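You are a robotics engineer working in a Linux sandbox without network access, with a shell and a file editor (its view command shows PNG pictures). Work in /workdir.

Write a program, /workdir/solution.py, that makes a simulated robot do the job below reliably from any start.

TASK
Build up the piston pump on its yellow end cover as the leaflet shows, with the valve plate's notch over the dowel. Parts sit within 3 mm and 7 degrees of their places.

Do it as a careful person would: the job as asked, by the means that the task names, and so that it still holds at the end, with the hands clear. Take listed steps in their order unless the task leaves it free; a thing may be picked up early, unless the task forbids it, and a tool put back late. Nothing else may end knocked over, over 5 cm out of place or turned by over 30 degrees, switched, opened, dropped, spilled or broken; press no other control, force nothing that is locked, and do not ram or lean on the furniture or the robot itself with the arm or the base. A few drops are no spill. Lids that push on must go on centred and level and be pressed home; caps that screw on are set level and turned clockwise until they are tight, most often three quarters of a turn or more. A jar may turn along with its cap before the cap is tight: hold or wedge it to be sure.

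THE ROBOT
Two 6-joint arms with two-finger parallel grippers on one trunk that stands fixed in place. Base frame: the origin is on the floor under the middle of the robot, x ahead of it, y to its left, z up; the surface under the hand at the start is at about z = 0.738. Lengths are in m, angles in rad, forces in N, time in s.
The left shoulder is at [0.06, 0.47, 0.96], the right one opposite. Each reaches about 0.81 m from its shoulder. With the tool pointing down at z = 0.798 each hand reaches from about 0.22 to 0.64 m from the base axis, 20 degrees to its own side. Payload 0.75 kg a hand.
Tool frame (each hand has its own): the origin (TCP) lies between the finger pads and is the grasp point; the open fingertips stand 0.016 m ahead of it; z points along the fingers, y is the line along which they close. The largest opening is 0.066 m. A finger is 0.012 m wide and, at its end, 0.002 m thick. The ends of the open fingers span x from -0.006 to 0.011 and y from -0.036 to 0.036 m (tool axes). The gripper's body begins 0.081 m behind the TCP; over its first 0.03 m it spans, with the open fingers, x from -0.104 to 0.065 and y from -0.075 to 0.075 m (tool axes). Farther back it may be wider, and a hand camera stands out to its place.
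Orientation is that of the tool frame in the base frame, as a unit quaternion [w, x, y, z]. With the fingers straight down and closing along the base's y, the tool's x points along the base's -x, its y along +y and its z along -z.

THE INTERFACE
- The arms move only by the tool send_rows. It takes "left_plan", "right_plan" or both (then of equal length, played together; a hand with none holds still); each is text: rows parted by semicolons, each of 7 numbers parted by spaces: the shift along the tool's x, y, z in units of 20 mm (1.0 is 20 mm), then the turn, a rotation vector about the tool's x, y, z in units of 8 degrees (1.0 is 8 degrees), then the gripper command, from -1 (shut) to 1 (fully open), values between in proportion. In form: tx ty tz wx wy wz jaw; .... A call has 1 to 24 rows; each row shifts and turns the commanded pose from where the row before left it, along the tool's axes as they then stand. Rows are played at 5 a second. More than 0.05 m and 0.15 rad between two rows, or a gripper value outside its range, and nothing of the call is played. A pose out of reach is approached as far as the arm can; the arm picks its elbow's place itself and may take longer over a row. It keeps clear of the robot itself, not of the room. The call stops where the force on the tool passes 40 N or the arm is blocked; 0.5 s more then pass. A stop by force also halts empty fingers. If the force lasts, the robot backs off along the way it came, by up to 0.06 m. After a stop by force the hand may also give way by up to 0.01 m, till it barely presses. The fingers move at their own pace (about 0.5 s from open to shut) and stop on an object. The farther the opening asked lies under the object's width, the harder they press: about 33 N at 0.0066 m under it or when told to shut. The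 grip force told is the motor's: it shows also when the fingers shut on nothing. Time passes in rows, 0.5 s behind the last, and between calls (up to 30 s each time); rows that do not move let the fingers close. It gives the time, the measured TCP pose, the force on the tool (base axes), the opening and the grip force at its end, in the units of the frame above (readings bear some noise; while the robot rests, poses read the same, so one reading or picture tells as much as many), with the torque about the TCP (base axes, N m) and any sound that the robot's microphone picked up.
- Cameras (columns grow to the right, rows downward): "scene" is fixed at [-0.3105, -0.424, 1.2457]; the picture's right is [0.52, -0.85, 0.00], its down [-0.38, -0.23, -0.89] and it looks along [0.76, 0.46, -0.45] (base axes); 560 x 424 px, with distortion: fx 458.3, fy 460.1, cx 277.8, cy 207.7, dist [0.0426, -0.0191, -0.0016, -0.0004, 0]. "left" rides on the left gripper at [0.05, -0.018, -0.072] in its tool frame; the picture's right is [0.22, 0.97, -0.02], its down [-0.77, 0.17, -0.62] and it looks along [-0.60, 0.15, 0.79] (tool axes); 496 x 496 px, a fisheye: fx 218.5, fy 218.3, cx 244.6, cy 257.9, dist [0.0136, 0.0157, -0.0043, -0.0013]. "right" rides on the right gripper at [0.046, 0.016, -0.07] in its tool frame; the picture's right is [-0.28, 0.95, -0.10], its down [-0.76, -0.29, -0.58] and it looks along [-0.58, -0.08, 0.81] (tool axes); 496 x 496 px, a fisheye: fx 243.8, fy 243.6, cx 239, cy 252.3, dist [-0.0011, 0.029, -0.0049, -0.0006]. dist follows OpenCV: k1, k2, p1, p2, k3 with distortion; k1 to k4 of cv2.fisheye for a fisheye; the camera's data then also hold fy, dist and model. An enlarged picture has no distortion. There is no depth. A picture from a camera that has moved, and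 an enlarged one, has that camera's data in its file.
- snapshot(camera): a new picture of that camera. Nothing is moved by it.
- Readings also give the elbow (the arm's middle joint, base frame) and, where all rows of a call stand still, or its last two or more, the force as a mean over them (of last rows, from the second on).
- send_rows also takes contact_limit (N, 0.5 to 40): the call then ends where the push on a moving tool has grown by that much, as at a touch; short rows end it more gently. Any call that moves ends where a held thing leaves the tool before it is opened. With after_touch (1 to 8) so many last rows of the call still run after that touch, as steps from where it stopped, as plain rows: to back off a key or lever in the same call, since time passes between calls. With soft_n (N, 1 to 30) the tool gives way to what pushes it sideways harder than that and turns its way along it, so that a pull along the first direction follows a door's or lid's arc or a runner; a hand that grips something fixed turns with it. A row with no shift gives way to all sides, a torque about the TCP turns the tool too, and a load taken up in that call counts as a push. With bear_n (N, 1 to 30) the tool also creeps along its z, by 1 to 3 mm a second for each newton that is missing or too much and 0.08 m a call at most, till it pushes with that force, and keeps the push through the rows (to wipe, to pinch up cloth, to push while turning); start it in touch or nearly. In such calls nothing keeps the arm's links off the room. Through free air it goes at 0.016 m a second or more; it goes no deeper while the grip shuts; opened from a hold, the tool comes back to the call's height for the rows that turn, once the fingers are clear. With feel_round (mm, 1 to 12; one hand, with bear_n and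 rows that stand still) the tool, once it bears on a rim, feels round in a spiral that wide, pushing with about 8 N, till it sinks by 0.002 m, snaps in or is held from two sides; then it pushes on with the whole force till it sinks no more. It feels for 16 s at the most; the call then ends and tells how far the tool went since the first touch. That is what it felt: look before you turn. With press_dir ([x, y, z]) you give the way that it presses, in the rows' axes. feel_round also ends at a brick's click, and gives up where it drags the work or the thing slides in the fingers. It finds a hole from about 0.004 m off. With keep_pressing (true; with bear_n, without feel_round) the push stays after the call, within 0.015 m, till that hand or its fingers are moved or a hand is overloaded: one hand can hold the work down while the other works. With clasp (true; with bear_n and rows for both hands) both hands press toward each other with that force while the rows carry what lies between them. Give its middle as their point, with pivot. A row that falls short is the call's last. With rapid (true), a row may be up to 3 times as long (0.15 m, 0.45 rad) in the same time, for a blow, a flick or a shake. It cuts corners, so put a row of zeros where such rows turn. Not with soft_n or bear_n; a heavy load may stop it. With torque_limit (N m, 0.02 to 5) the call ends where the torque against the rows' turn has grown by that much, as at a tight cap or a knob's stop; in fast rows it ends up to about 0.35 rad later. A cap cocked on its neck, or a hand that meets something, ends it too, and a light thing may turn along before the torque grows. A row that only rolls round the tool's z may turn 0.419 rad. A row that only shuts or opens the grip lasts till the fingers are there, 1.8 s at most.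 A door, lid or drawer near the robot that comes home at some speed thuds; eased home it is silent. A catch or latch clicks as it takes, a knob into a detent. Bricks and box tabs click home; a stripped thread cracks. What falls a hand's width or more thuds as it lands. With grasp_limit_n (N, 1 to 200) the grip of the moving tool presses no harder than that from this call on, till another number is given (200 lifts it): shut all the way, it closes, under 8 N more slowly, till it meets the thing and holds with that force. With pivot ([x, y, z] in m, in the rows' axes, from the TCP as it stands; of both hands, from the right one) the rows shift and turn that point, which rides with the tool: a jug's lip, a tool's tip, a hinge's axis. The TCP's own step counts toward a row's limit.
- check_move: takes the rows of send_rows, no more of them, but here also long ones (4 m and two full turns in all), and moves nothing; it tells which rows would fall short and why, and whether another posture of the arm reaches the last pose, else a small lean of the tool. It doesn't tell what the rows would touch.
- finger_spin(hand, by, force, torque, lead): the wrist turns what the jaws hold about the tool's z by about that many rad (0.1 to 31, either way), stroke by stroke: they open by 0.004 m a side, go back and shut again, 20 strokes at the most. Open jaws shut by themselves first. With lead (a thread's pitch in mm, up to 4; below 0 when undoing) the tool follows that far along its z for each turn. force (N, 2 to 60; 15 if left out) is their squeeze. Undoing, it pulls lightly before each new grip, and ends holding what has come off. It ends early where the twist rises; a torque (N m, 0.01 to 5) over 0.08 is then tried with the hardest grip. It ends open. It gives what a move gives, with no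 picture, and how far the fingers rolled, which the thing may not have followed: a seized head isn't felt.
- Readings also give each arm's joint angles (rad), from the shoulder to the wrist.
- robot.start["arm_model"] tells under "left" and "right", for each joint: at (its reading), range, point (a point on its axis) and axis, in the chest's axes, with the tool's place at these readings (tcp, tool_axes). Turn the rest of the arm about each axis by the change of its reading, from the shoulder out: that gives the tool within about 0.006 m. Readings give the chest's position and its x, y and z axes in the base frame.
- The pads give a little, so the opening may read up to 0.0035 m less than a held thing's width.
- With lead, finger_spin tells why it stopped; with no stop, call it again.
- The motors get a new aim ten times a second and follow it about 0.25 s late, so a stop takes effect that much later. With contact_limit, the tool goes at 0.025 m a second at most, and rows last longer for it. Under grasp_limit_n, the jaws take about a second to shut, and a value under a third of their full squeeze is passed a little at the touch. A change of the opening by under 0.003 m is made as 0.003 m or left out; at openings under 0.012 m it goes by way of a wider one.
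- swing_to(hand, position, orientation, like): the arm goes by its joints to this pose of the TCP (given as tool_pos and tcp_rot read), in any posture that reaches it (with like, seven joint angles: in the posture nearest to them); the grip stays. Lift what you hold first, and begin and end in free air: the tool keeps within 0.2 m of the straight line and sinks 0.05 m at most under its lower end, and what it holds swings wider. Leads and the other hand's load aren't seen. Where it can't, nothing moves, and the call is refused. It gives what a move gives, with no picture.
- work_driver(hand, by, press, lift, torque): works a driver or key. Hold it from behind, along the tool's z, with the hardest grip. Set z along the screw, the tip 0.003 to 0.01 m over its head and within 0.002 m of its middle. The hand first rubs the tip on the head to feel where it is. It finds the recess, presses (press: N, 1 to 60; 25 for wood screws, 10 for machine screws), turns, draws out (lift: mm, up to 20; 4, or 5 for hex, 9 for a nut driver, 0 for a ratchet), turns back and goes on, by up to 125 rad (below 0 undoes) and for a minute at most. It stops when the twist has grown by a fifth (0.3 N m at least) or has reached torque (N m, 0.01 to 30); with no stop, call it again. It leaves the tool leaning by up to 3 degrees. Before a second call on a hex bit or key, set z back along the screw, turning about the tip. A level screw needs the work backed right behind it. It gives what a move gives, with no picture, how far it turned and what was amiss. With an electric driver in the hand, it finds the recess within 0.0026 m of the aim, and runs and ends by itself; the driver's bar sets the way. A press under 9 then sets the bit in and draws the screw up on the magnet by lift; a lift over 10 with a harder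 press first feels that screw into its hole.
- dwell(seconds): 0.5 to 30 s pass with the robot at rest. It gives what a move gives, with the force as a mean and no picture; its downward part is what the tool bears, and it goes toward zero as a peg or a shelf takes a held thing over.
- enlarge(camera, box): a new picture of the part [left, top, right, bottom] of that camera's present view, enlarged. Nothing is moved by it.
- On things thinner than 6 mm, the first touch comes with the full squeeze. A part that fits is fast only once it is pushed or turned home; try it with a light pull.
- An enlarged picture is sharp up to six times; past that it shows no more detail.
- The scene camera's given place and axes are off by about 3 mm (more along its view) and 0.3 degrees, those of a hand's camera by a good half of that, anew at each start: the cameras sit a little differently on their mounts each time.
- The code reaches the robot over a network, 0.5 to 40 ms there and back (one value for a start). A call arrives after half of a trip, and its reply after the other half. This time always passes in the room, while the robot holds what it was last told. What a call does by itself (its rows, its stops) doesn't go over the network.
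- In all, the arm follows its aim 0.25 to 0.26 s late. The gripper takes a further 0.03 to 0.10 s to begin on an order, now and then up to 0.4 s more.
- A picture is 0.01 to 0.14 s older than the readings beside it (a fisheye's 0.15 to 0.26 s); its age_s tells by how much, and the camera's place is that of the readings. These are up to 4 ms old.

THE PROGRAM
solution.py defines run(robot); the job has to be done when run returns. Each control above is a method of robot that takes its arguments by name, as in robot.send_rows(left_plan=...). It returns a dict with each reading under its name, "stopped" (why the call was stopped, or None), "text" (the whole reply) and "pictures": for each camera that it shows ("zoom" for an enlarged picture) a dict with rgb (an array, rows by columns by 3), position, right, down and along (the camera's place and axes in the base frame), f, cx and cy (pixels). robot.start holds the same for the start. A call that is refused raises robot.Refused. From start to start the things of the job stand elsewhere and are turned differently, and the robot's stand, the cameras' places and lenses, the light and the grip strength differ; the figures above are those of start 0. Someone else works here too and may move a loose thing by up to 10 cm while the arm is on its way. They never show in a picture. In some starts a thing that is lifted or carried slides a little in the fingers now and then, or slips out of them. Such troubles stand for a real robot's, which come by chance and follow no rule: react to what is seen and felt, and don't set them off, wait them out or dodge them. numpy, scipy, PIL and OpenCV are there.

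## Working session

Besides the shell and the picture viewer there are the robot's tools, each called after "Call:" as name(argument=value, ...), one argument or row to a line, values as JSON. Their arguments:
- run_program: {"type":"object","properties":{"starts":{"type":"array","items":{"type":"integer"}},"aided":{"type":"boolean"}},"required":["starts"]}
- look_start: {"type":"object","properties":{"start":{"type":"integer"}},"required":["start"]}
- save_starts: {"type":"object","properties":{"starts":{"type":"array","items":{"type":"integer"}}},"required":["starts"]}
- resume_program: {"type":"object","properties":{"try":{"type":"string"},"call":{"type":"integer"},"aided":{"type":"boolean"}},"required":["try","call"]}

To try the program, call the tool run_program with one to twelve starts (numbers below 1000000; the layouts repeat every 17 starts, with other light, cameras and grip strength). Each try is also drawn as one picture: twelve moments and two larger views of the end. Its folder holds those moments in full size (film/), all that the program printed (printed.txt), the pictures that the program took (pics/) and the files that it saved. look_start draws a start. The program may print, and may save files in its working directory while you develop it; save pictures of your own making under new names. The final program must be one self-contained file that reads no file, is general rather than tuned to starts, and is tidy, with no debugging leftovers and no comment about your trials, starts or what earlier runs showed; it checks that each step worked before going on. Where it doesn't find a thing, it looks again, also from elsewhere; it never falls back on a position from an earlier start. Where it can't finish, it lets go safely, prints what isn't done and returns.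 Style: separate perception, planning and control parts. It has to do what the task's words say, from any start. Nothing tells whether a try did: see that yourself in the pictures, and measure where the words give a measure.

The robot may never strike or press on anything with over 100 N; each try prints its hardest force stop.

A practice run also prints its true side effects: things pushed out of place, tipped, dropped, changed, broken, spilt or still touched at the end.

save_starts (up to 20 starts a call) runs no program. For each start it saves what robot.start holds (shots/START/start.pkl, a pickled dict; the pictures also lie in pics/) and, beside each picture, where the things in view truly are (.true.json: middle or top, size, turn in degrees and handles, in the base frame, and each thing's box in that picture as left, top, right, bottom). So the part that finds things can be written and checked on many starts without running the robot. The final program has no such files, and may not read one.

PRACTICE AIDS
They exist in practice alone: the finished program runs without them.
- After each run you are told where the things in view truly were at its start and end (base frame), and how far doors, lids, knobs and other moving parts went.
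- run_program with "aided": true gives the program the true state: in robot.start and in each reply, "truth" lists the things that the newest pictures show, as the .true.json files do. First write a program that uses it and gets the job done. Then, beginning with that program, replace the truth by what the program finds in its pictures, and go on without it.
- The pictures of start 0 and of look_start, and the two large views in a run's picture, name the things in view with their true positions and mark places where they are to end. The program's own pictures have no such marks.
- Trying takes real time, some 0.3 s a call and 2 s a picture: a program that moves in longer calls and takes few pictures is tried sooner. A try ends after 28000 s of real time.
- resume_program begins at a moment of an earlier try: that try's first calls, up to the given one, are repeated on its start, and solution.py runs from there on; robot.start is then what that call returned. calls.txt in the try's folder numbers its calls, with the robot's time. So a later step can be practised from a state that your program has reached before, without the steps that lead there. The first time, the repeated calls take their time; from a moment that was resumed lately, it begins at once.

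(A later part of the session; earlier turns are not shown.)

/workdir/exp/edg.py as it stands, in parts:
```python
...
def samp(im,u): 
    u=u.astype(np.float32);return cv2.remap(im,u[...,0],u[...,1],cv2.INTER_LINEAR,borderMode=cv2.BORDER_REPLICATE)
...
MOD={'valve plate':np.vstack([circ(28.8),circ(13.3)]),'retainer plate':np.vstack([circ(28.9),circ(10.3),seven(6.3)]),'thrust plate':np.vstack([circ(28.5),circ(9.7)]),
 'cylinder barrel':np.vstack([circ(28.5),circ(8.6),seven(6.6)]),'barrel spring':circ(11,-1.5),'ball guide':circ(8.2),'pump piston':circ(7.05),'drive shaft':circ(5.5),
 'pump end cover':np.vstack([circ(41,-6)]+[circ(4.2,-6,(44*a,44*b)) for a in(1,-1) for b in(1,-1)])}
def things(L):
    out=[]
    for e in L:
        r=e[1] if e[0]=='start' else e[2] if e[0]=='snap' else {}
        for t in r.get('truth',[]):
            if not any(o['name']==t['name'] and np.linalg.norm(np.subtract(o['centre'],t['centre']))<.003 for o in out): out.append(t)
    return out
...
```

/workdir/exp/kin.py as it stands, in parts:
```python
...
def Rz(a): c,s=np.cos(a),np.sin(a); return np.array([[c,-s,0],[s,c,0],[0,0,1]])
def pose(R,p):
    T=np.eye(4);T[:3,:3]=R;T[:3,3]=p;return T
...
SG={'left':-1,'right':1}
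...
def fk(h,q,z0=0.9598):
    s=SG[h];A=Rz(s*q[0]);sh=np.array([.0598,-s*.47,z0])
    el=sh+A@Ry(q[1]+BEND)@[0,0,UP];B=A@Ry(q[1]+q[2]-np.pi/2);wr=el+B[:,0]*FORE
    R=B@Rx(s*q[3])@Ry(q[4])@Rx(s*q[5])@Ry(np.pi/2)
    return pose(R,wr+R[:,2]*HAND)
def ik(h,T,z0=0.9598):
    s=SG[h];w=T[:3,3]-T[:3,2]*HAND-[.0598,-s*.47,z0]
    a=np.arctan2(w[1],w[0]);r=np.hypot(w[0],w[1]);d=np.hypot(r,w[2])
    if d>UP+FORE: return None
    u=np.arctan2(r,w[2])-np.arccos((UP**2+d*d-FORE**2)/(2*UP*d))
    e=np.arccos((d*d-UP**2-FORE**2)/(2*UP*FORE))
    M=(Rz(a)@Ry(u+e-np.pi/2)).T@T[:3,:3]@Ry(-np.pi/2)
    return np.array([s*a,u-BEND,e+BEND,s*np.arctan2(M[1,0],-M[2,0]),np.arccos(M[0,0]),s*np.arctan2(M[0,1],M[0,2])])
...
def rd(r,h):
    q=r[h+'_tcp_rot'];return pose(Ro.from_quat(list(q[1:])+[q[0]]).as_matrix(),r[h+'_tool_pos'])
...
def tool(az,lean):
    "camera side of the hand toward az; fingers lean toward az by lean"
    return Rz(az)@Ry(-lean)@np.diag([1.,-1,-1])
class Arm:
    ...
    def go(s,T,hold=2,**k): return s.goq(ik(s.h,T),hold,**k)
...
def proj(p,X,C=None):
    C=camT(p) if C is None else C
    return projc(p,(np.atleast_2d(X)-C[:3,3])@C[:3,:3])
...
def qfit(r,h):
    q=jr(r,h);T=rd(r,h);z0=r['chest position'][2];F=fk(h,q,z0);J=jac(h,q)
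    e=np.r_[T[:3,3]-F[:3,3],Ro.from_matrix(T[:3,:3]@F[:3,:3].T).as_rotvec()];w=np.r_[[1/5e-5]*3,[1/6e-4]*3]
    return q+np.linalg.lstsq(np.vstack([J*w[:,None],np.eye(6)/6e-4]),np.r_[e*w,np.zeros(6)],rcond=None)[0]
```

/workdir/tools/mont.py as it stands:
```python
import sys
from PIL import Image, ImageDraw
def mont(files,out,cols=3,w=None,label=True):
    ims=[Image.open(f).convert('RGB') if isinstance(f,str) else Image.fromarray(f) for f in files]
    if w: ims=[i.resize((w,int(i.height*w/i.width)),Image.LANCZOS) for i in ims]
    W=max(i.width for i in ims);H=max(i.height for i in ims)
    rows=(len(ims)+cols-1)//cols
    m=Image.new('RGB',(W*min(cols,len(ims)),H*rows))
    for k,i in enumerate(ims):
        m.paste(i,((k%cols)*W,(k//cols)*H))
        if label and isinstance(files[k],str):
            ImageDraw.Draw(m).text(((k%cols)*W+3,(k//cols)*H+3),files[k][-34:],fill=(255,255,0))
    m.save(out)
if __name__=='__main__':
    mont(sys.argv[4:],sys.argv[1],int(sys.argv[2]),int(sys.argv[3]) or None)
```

```bash
cd /workdir/exp; cat > /tmp/b.py <<'E'
import sys; sys.path[:0]=['/workdir/exp']
from kin import *
np.set_printoptions(precision=1,formatter={'float':lambda v:'%.1f'%v})
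L=pickle.load(open(f'../runs/006_start4/log.pkl','rb'))
for h in SG:
  for e in [e for e in L if len(e)>4 and e[4][:4]!='dith' and e[1]==h]:
    r=e[3];T=rd(r,h)
    if h=='left' or e[4]=='down': print(e[4],(T[:3,3]-e[2][:3,3])*1e3,np.round((qfit(r,h)-ik(h,e[2]))*1e3).astype(int))
  for t in('dith0','dith1','dith2'):
    a=np.array([np.r_[qfit(e[3],h)-ik(h,e[2]),rd(e[3],h)[:3,3]-e[2][:3,3]] for e in L if len(e)>4 and e[4]==t and e[1]==h])*1e3;print(t,a.mean(0),a.std(0))
E
python3 /tmp/b.py
```

```text
loop [2.7 2.8 -1.2] [ -4   4  -7 -16  11   5]
dwell [3.3 2.0 -0.9] [ -4   7 -13 -15  11   5]
dwell [3.3 2.0 -0.9] [ -4   7 -13 -15  11   5]
dwell [3.3 1.9 -0.9] [ -4   7 -13 -15  11   5]
dwell [3.3 1.9 -0.9] [ -4   7 -13 -15  11   5]
zero [3.3 1.9 -0.9] [ -4   7 -13 -15  11   5]
zero [3.3 1.9 -0.9] [ -4   7 -13 -15  11   5]
zero [3.3 1.9 -0.9] [ -4   7 -13 -15  11   5]
zero [3.3 1.9 -0.9] [ -4   7 -13 -15  11   5]
zero [3.3 1.9 -0.9] [ -4   7 -13 -15  11   5]
down [3.2 1.8 0.2] [ -4   5 -14 -15  13   7]
down [3.2 1.3 1.4] [ -4   4 -15 -14  13   9]
down [3.6 1.0 2.8] [ -4   3 -16 -13  11  10]
down [3.9 0.8 3.9] [ -4   2 -16 -14  10  12]
down [3.7 0.6 4.2] [ -4   1 -16 -10  10   7]
down [3.2 1.3 2.3] [ -4   1  -9 -10   5   7]
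down [3.1 1.2 3.2] [ -4  -1  -9 -10   6   6]
down [3.2 1.2 4.0] [ -4  -2  -9 -10   6   6]
down [3.4 1.3 4.5] [ -4  -2  -9 -10   6   7]
down [3.5 1.0 4.2] [ -4  -1 -11 -10   7   7]
down [3.4 1.2 1.8] [ -4   3 -12 -12   9   9]
down [3.6 0.9 3.0] [ -4   2 -14 -12   9   8]
down [3.8 0.8 2.0] [ -4   4 -15 -11   8   8]
down [3.8 0.8 2.9] [ -4   3 -16 -12  10   9]
zero [3.8 0.8 2.9] [ -4   3 -16 -12  10   9]
zero [3.8 0.8 2.9] [ -4   3 -16 -12  10   9]
zero [3.8 0.8 2.9] [ -4   3 -16 -12  10   9]
zero [3.8 0.8 2.9] [ -4   3 -16 -12  10   9]
dith0 [0.1 16.5 -2.5 -6.2 1.2 1.6 0.1 0.7 -10.1] [1.7 3.4 3.1 4.1 2.7 3.0 1.3 0.8 2.2]
dith1 [-0.1 12.2 -0.6 -8.3 2.5 4.2 -0.0 1.3 -8.2] [1.7 2.1 4.4 3.6 1.4 4.6 0.7 1.2 1.1]
dith2 [0.6 15.9 -1.8 -6.3 -0.7 3.4 0.1 0.4 -9.7] [1.2 4.1 4.3 2.2 3.2 2.5 0.6 1.0 2.8]
down [2.9 1.6 6.9] [ -2  -6 -12   4   6  -7]
down [2.6 0.7 6.8] [-3 -8 -9  1  5 -4]
down [2.5 1.0 6.9] [-2 -8 -9  1  5  0]
down [2.2 0.9 7.0] [-2 -9 -9  0  6  3]
down [1.7 0.7 6.8] [ -2 -10  -7   2   5   1]
down [1.5 0.4 7.1] [ -3 -11  -7   1   7   0]
down [1.7 0.5 6.7] [ -3 -11  -5   4   4  -1]
down [1.2 0.6 6.7] [ -2 -12  -4   6   4  -5]
down [1.7 0.5 6.9] [ -2 -12  -4   7   1  -4]
down [1.8 0.4 6.3] [ -2 -10  -4   5   1   0]
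down [1.9 0.5 6.5] [ -2 -11  -4   6   1  -4]
down [1.9 0.3 6.4] [ -3 -11  -4   5   2  -2]
down [2.1 0.3 6.9] [ -3 -11  -5   2   3   1]
down [2.3 0.4 7.1] [ -2 -12  -5   1   1   3]
dith0 [0.8 -1.2 9.6 12.5 -6.5 -9.8 -1.9 -0.3 -1.8] [2.8 1.4 1.8 2.9 2.9 5.4 0.9 1.2 0.8]
dith1 [-0.1 -1.9 8.6 14.5 -2.8 -13.1 -2.1 -0.2 -1.4] [2.8 1.9 2.6 4.9 2.7 7.9 1.2 1.3 0.6]
dith2 [2.7 -2.4 7.9 9.1 -4.9 -8.0 -2.1 0.5 -0.9] [1.3 1.9 2.7 6.3 1.2 5.5 0.8 1.0 0.8]
```

```bash
cd /workdir
cat > exp/e3.py <<'E'
def run(robot):
    log=[('start',robot.start)]
    try: body(robot,log)
    finally: pickle.dump(log,open('log.pkl','wb'))
def body(robot,log):
    p=robot.start['pictures']['scene'];h='left';a=Arm(robot,h,log)
    o=Arm(robot,'right',log);o.go(pose(tool(.3,.5),[.35,-.62,1.05]))
    def szoom(X,r):
        u=proj(p,X)[0];r=r*p['f']/np.linalg.norm(X-p['position'])
        z=robot.enlarge(camera='scene',box=[int(v) for v in np.clip([u[0]-r*4/3,u[1]-r,u[0]+r*4/3,u[1]+r],0,[559,423,559,423])]);log.append(('zoom','scene',z,a.last,X))
    P=np.array([.45,.22,.88]);v=P-p['position'];az=np.arctan2(v[1],v[0]);el=np.arctan2(-v[2],np.hypot(*v[:2]))
    for roll in(np.pi,np.pi/2):
        T=pose(tool(az,-el)@Rz(roll),P);print(ik(h,T));a.go(T,4);T=rd(a.last,h)
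        szoom(T[:3,3]-T[:3,2]*.09,.14);szoom(T[:3,3]-T[:3,2]*.02,.05)
    a.go(pose(tool(np.pi,0),[.35,.3,1.05]))
    for t in robot.start['truth']:
        if any(k in t['name'] for k in('pump piston','guide','spring','cover','shaft')): szoom(np.array(t['centre']),max(.03,t['size'][2]*.55));log[-1]+=(t,)
E
cat exp/kin.py exp/e3.py > solution.py
```

```text
(no output)
```

Call:
run_program(
  starts=[13],
  aided=true,
)

```text
start 13: the program ran to its end; ended at 17 s after 20 calls; force stops 0; side effects: none; picture: runs/007_start13/film.png
truly, at the start (base frame, m): valve plate middle [0.358, 0.211, 0.761], turned -28.0 degrees; cylinder barrel middle [0.306, 0.039, 0.761], turned -32.0 degrees; barrel spring middle [0.604, 0.124, 0.745], turned 81.0 degrees; ball guide middle [0.403, 0.125, 0.747], turned 173.0 degrees; retainer plate middle [0.367, 0.3, 0.76], turned -122.0 degrees; drive shaft middle [0.381, -0.288, 0.808], turned 109.0 degrees; thrust plate middle [0.378, 0.386, 0.762], turned 157.0 degrees; pump piston middle [0.286, -0.173, 0.767], turned -104.0 degrees; pump piston middle [0.343, -0.198, 0.771], turned 12.0 degrees; pump piston middle [0.262, -0.21, 0.767], turned 33.0 degrees; pump piston middle [0.303, -0.367, 0.767], turned -36.0 degrees; pump piston middle [0.532, -0.12, 0.767], turned 140.0 degrees; pump piston middle [0.393, -0.205, 0.771], turned 135.0 degrees; pump piston middle [0.523, -0.259, 0.767], turned 53.0 degrees; piston block middle [0.365, -0.222, 0.754], turned -98.0 degrees; pump end cover middle [0.436, 0.018, 0.759], turned -100.0 degrees
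truly, at the end (base frame, m): valve plate middle [0.358, 0.211, 0.761], turned -28.0 degrees; cylinder barrel middle [0.306, 0.039, 0.761], turned -32.0 degrees; barrel spring middle [0.604, 0.124, 0.745], turned 81.0 degrees; ball guide middle [0.403, 0.125, 0.747], turned 173.0 degrees; retainer plate middle [0.367, 0.3, 0.76], turned -122.0 degrees; drive shaft middle [0.381, -0.288, 0.808], turned 109.0 degrees; thrust plate middle [0.378, 0.386, 0.762], turned 157.0 degrees; pump piston middle [0.286, -0.173, 0.767], turned -104.0 degrees; pump piston middle [0.343, -0.198, 0.771], turned 12.0 degrees; pump piston middle [0.262, -0.21, 0.767], turned 33.0 degrees; pump piston middle [0.303, -0.367, 0.767], turned -36.0 degrees; pump piston middle [0.532, -0.12, 0.767], turned 140.0 degrees; pump piston middle [0.393, -0.205, 0.771], turned 135.0 degrees; pump piston middle [0.523, -0.259, 0.767], turned 53.0 degrees; parts board middle [0.415, 0.293, 0.75], turned -97.0 degrees; pump end cover middle [0.436, 0.018, 0.759], turned -100.0 degrees
[ 0.7074  0.6727  1.2279 -0.3239  1.5548 -0.7716]
[ 0.7074  0.6727  1.2279 -0.3239  1.5548  0.7992]
```

```bash
cd /workdir/exp; rm -f ../v/*.png; cat > /tmp/b.py <<'E'
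import sys; sys.path[:0]=['/workdir/exp']
from edg import *
L=pickle.load(open(f'../runs/007_start13/log.pkl','rb'))
Z=[e for e in L if e[0]=='zoom']
def rect(p,o,ex,ey,xr,yr,s,g):
    y,x=np.mgrid[yr[0]*s:yr[1]*s,xr[0]*s:xr[1]*s]/s
    im=samp(p['rgb'],proj(p,o+(x.reshape(-1,1)*ex+y.reshape(-1,1)*ey)/1e3).reshape(*x.shape,2));im=(255*(im/255)**.6).astype(np.uint8)
    im[(y%g==0)&(np.arange(x.shape[1])%4==0)]=(255,255,0);im[(x%g==0)&(np.arange(x.shape[0])[:,None]%4==0)]=(255,255,0);im[(y==0)|(x==0)]=(255,0,0);return im
ims=[]
for i,e in enumerate(Z[:4]):
    T=fk('left',qfit(e[3],'left')+np.radians([.52,-.08,.16,-1.79,-.45,-.2]));p=e[2]['pictures']['zoom']
    ims.append(rect(p,T[:3,3],T[:3,1-i//2],T[:3,2],*(((-125,125),(-220,30),2,20) if i%2==0 else ((-25,75),(-70,30),5,10) if i==1 else ((-50,50),(-70,30),5,10))))
S=[]
for nm in('guide','pump piston','cover'):
    e=min([e for e in Z[4:] if nm in e[5]['name']],key=lambda e:-e[4][1]);t=e[5];p=e[2]['pictures']['zoom']
    S.append(rect(p,np.r_[t['centre'][:2],t['foot_top_z'][0]],p['right'],np.array([0,0,-1]),(-15,15) if nm!='cover' else (-20,40),(-60,2),8,5))
mont([ims[0],ims[1],np.hstack(S[:2]),ims[2],ims[3],S[2]],'../v/a.png',3)
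for t in things(pickle.load(open('../runs/004_start4/log.pkl','rb'))):
    if t['name'] not in MOD: print(t)
E
python3 /tmp/b.py
```

```text
{'name': 'piston block', 'centre': [0.456, -0.271, 0.76], 'size': [0.176, 0.096, 0.03], 'yaw': -91.0, 'tilt': 0, 'foot_top_z': [0.745, 0.775]}
{'name': 'parts board', 'centre': [0.451, 0.204, 0.756], 'size': [0.27, 0.19, 0.021], 'yaw': -89.0, 'tilt': 0, 'foot_top_z': [0.745, 0.766]}
{'name': 'leaflet', 'centre': [0.754, -0.023, 0.878], 'size': [0.42, 0.193, 0.265], 'yaw': -76.0, 'tilt': 0, 'foot_top_z': [0.745, 1.011]}
```

View /workdir/v/a.png

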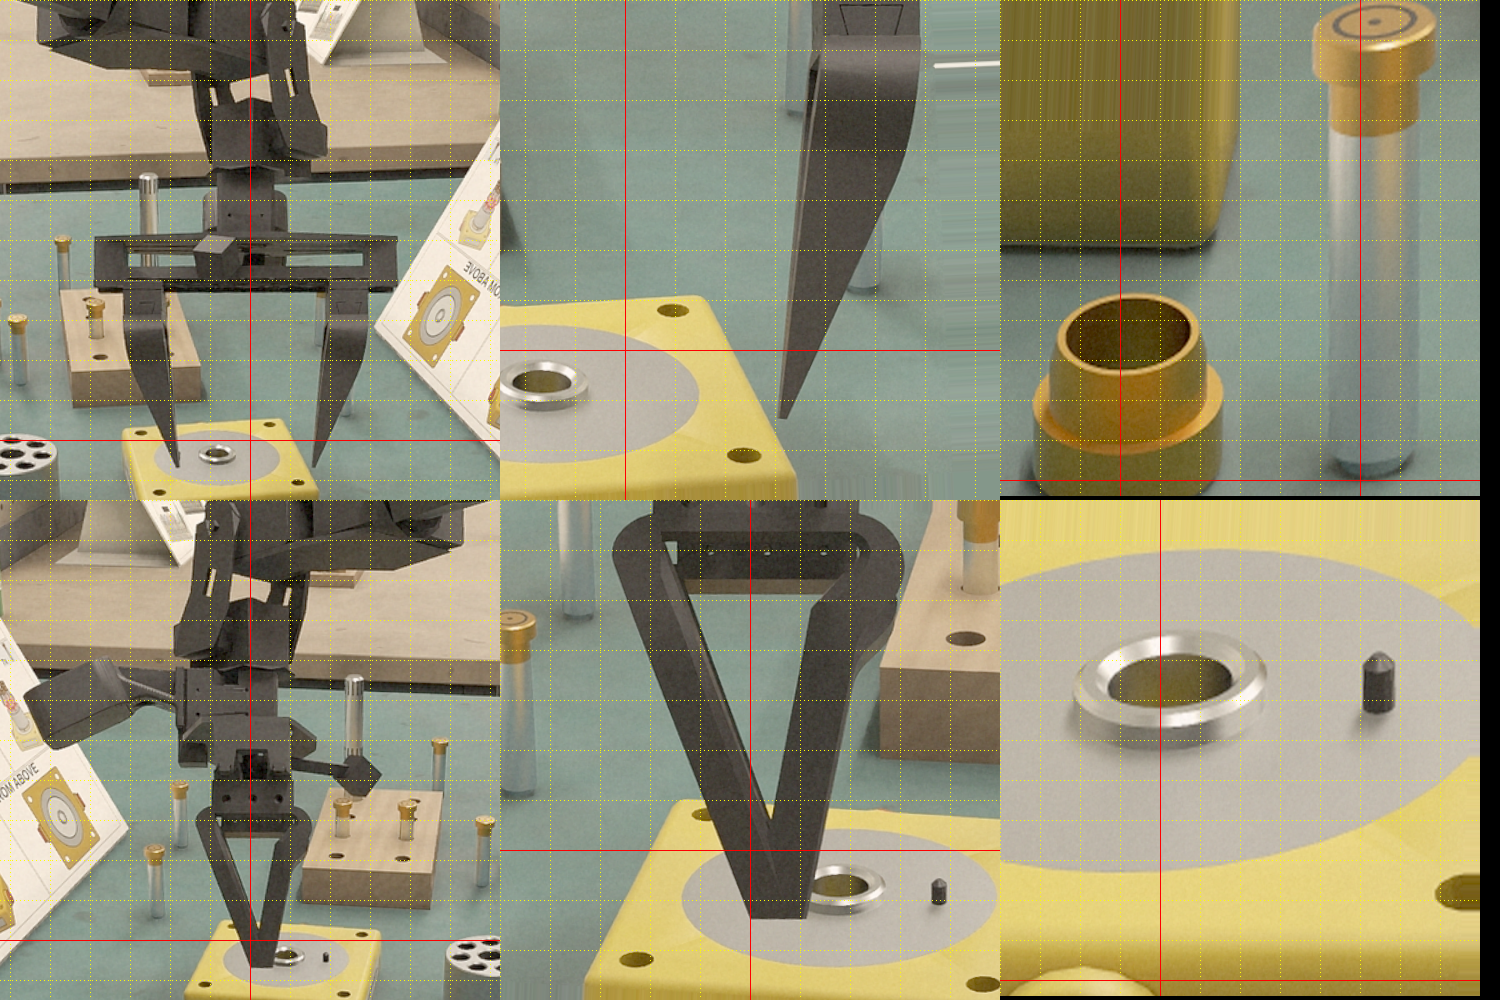

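```bash
cd /workdir && ls && cat exp/kin.py
```

```text
exp
pics
runs
shots
solution.py
src
start0
tools
v
import numpy as np, time, pickle
from scipy.spatial.transform import Rotation as Ro
np.set_printoptions(precision=4,suppress=True,linewidth=200)
def Rx(a): c,s=np.cos(a),np.sin(a); return np.array([[1,0,0],[0,c,-s],[0,s,c]])
def Ry(a): c,s=np.cos(a),np.sin(a); return np.array([[c,0,s],[0,1,0],[-s,0,c]])
def Rz(a): c,s=np.cos(a),np.sin(a); return np.array([[c,-s,0],[s,c,0],[0,0,1]])
def pose(R,p):
    T=np.eye(4);T[:3,:3]=R;T[:3,3]=p;return T
inv=np.linalg.inv
UP=np.hypot(.3,.05955);BEND=np.arctan2(.05955,.3);FORE=.3;HAND=.19974
SG={'left':-1,'right':1}
def wrap(a): return (a+np.pi)%(2*np.pi)-np.pi
def fk(h,q,z0=0.9598):
    s=SG[h];A=Rz(s*q[0]);sh=np.array([.0598,-s*.47,z0])
    el=sh+A@Ry(q[1]+BEND)@[0,0,UP];B=A@Ry(q[1]+q[2]-np.pi/2);wr=el+B[:,0]*FORE
    R=B@Rx(s*q[3])@Ry(q[4])@Rx(s*q[5])@Ry(np.pi/2)
    return pose(R,wr+R[:,2]*HAND)
def ik(h,T,z0=0.9598):
    s=SG[h];w=T[:3,3]-T[:3,2]*HAND-[.0598,-s*.47,z0]
    a=np.arctan2(w[1],w[0]);r=np.hypot(w[0],w[1]);d=np.hypot(r,w[2])
    if d>UP+FORE: return None
    u=np.arctan2(r,w[2])-np.arccos((UP**2+d*d-FORE**2)/(2*UP*d))
    e=np.arccos((d*d-UP**2-FORE**2)/(2*UP*FORE))
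    M=(Rz(a)@Ry(u+e-np.pi/2)).T@T[:3,:3]@Ry(-np.pi/2)
    return np.array([s*a,u-BEND,e+BEND,s*np.arctan2(M[1,0],-M[2,0]),np.arccos(M[0,0]),s*np.arctan2(M[0,1],M[0,2])])
def jac(h,q):
    T=fk(h,q);J=np.zeros((6,6))
    for i in range(6):
        d=np.zeros(6);d[i]=1e-6;U=fk(h,q+d)
        J[:3,i]=(U[:3,3]-T[:3,3])/1e-6;J[3:,i]=Ro.from_matrix(U[:3,:3]@T[:3,:3].T).as_rotvec()/1e-6
    return J
def rd(r,h):
    q=r[h+'_tcp_rot'];return pose(Ro.from_quat(list(q[1:])+[q[0]]).as_matrix(),r[h+'_tool_pos'])
def jr(r,h): return np.delete(np.array(r[h+'_joint angles']),2)
def tool(az,lean):
    "camera side of the hand toward az; fingers lean toward az by lean"
    return Rz(az)@Ry(-lean)@np.diag([1.,-1,-1])
class Arm:
    def __init__(s,robot,h,log):
        s.r=robot;s.h=h;s.last=robot.start;s.cmd=rd(robot.start,h);s.jaw=1;s.log=log
    def play(s,Ts,hold=0,**k):
        rows=[]
        for T in Ts:
            D=inv(s.cmd)@T;s.cmd=T
            rows.append(list(D[:3,3]/.02)+list(Ro.from_matrix(D[:3,:3]).as_rotvec()/np.radians(8))+[s.jaw])
        rows+=[[0]*6+[s.jaw]]*hold
        for i in range(0,len(rows),24):
            s.last=s.r.send_rows(**{s.h+'_plan':';'.join(' '.join('%.6f'%v for v in r) for r in rows[i:i+24])},**k)
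            if s.last['stopped']: print('STOP',s.last['stopped'])
        s.log.append(('move',s.h,s.cmd.copy(),s.last));return s.last
    def goq(s,q,hold=2,**k):
        q0=ik(s.h,s.cmd);n=1
        while True:
            Ts=[fk(s.h,q0+(q-q0)*t) for t in np.linspace(0,1,n+1)]
            if all(np.linalg.norm(a[:3,3]-b[:3,3])<.03 and Ro.from_matrix(a[:3,:3].T@b[:3,:3]).magnitude()<.14 for a,b in zip(Ts,Ts[1:])):break
            n+=1
        return s.play(Ts[1:],hold,**k)
    def go(s,T,hold=2,**k): return s.goq(ik(s.h,T),hold,**k)
    def snap(s):
        p=s.r.snapshot(camera=s.h);s.log.append(('snap',s.h,p,s.last));return p['pictures'][s.h]
    def zoom(s,box):
        p=s.r.enlarge(camera=s.h,box=[int(b) for b in box]);s.log.append(('zoom',s.h,p,s.last,box));return p['pictures']['zoom']
def camT(p): 
    R=np.array([p['right'],p['down'],p['along']]).T;u,_,v=np.linalg.svd(R);return pose(u@v,p['position'])
def projc(p,X):
    X=np.atleast_2d(X);m=p.get('model')
    if m=='fisheye':
        r=np.hypot(X[:,0],X[:,1])+1e-12;t=np.arctan2(r,X[:,2]);k=p['dist'];t2=t*t
        g=t*(1+t2*(k[0]+t2*(k[1]+t2*(k[2]+t2*k[3]))))/r;x,y=X[:,0]*g,X[:,1]*g
    else:
        x,y=X[:,0]/X[:,2],X[:,1]/X[:,2]
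        if m=='radial':
            k=p['dist'];r2=x*x+y*y;g=1+r2*(k[0]+r2*(k[1]+r2*k[4]))
            x,y=x*g+2*k[2]*x*y+k[3]*(r2+2*x*x),y*g+k[2]*(r2+2*y*y)+2*k[3]*x*y
    return np.stack([p['f']*x+p['cx']-.5,p.get('fy',p['f'])*y+p['cy']-.5],1)
def proj(p,X,C=None):
    C=camT(p) if C is None else C
    return projc(p,(np.atleast_2d(X)-C[:3,3])@C[:3,:3])
def frames(h,q,z0=0.9598):
    s=SG[h];A=Rz(s*q[0]);sh=np.array([.0598,-s*.47,z0]);U=A@Ry(q[1])
    el=sh+U@[.05955,0,.3];B=A@Ry(q[1]+q[2]-np.pi/2);wr=el+B[:,0]*FORE;F=B@Rx(s*q[3]);W=F@Ry(q[4]);R=W@Rx(s*q[5])@Ry(np.pi/2)
    return np.array([sh,sh,el,wr,wr,wr]),np.array([s*A[:,2],A[:,1],A[:,1],s*B[:,0],F[:,1],s*W[:,0]]),[A,U,B,F,W,R],wr+R[:,2]*HAND
def grav(h,q,load=0):
    P,Ax,R,tcp=frames(h,q)
    ms=[(1,.7926,P[1]+R[1]@[.0207,0,.2265]),(2,.3222,P[2]+R[2]@[.1057,0,0]),(3,.4148,P[3]+R[3]@[-.0487,.0068,0]),(4,.1154,P[4]+R[4]@[.0467,0,.0106]),(5,.4216,P[5]+R[5]@[-.0342,0,.094]),(5,.1726,P[5]+R[5]@[0,0,.145]),(5,load,tcp)]
    return np.array([sum(Ax[j]@np.cross(c-P[j],[0,0,-9.81*m]) for k,m,c in ms if k>=j) for j in range(6)])
def qfit(r,h):
    q=jr(r,h);T=rd(r,h);z0=r['chest position'][2];F=fk(h,q,z0);J=jac(h,q)
    e=np.r_[T[:3,3]-F[:3,3],Ro.from_matrix(T[:3,:3]@F[:3,:3].T).as_rotvec()];w=np.r_[[1/5e-5]*3,[1/6e-4]*3]
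    return q+np.linalg.lstsq(np.vstack([J*w[:,None],np.eye(6)/6e-4]),np.r_[e*w,np.zeros(6)],rcond=None)[0]
```

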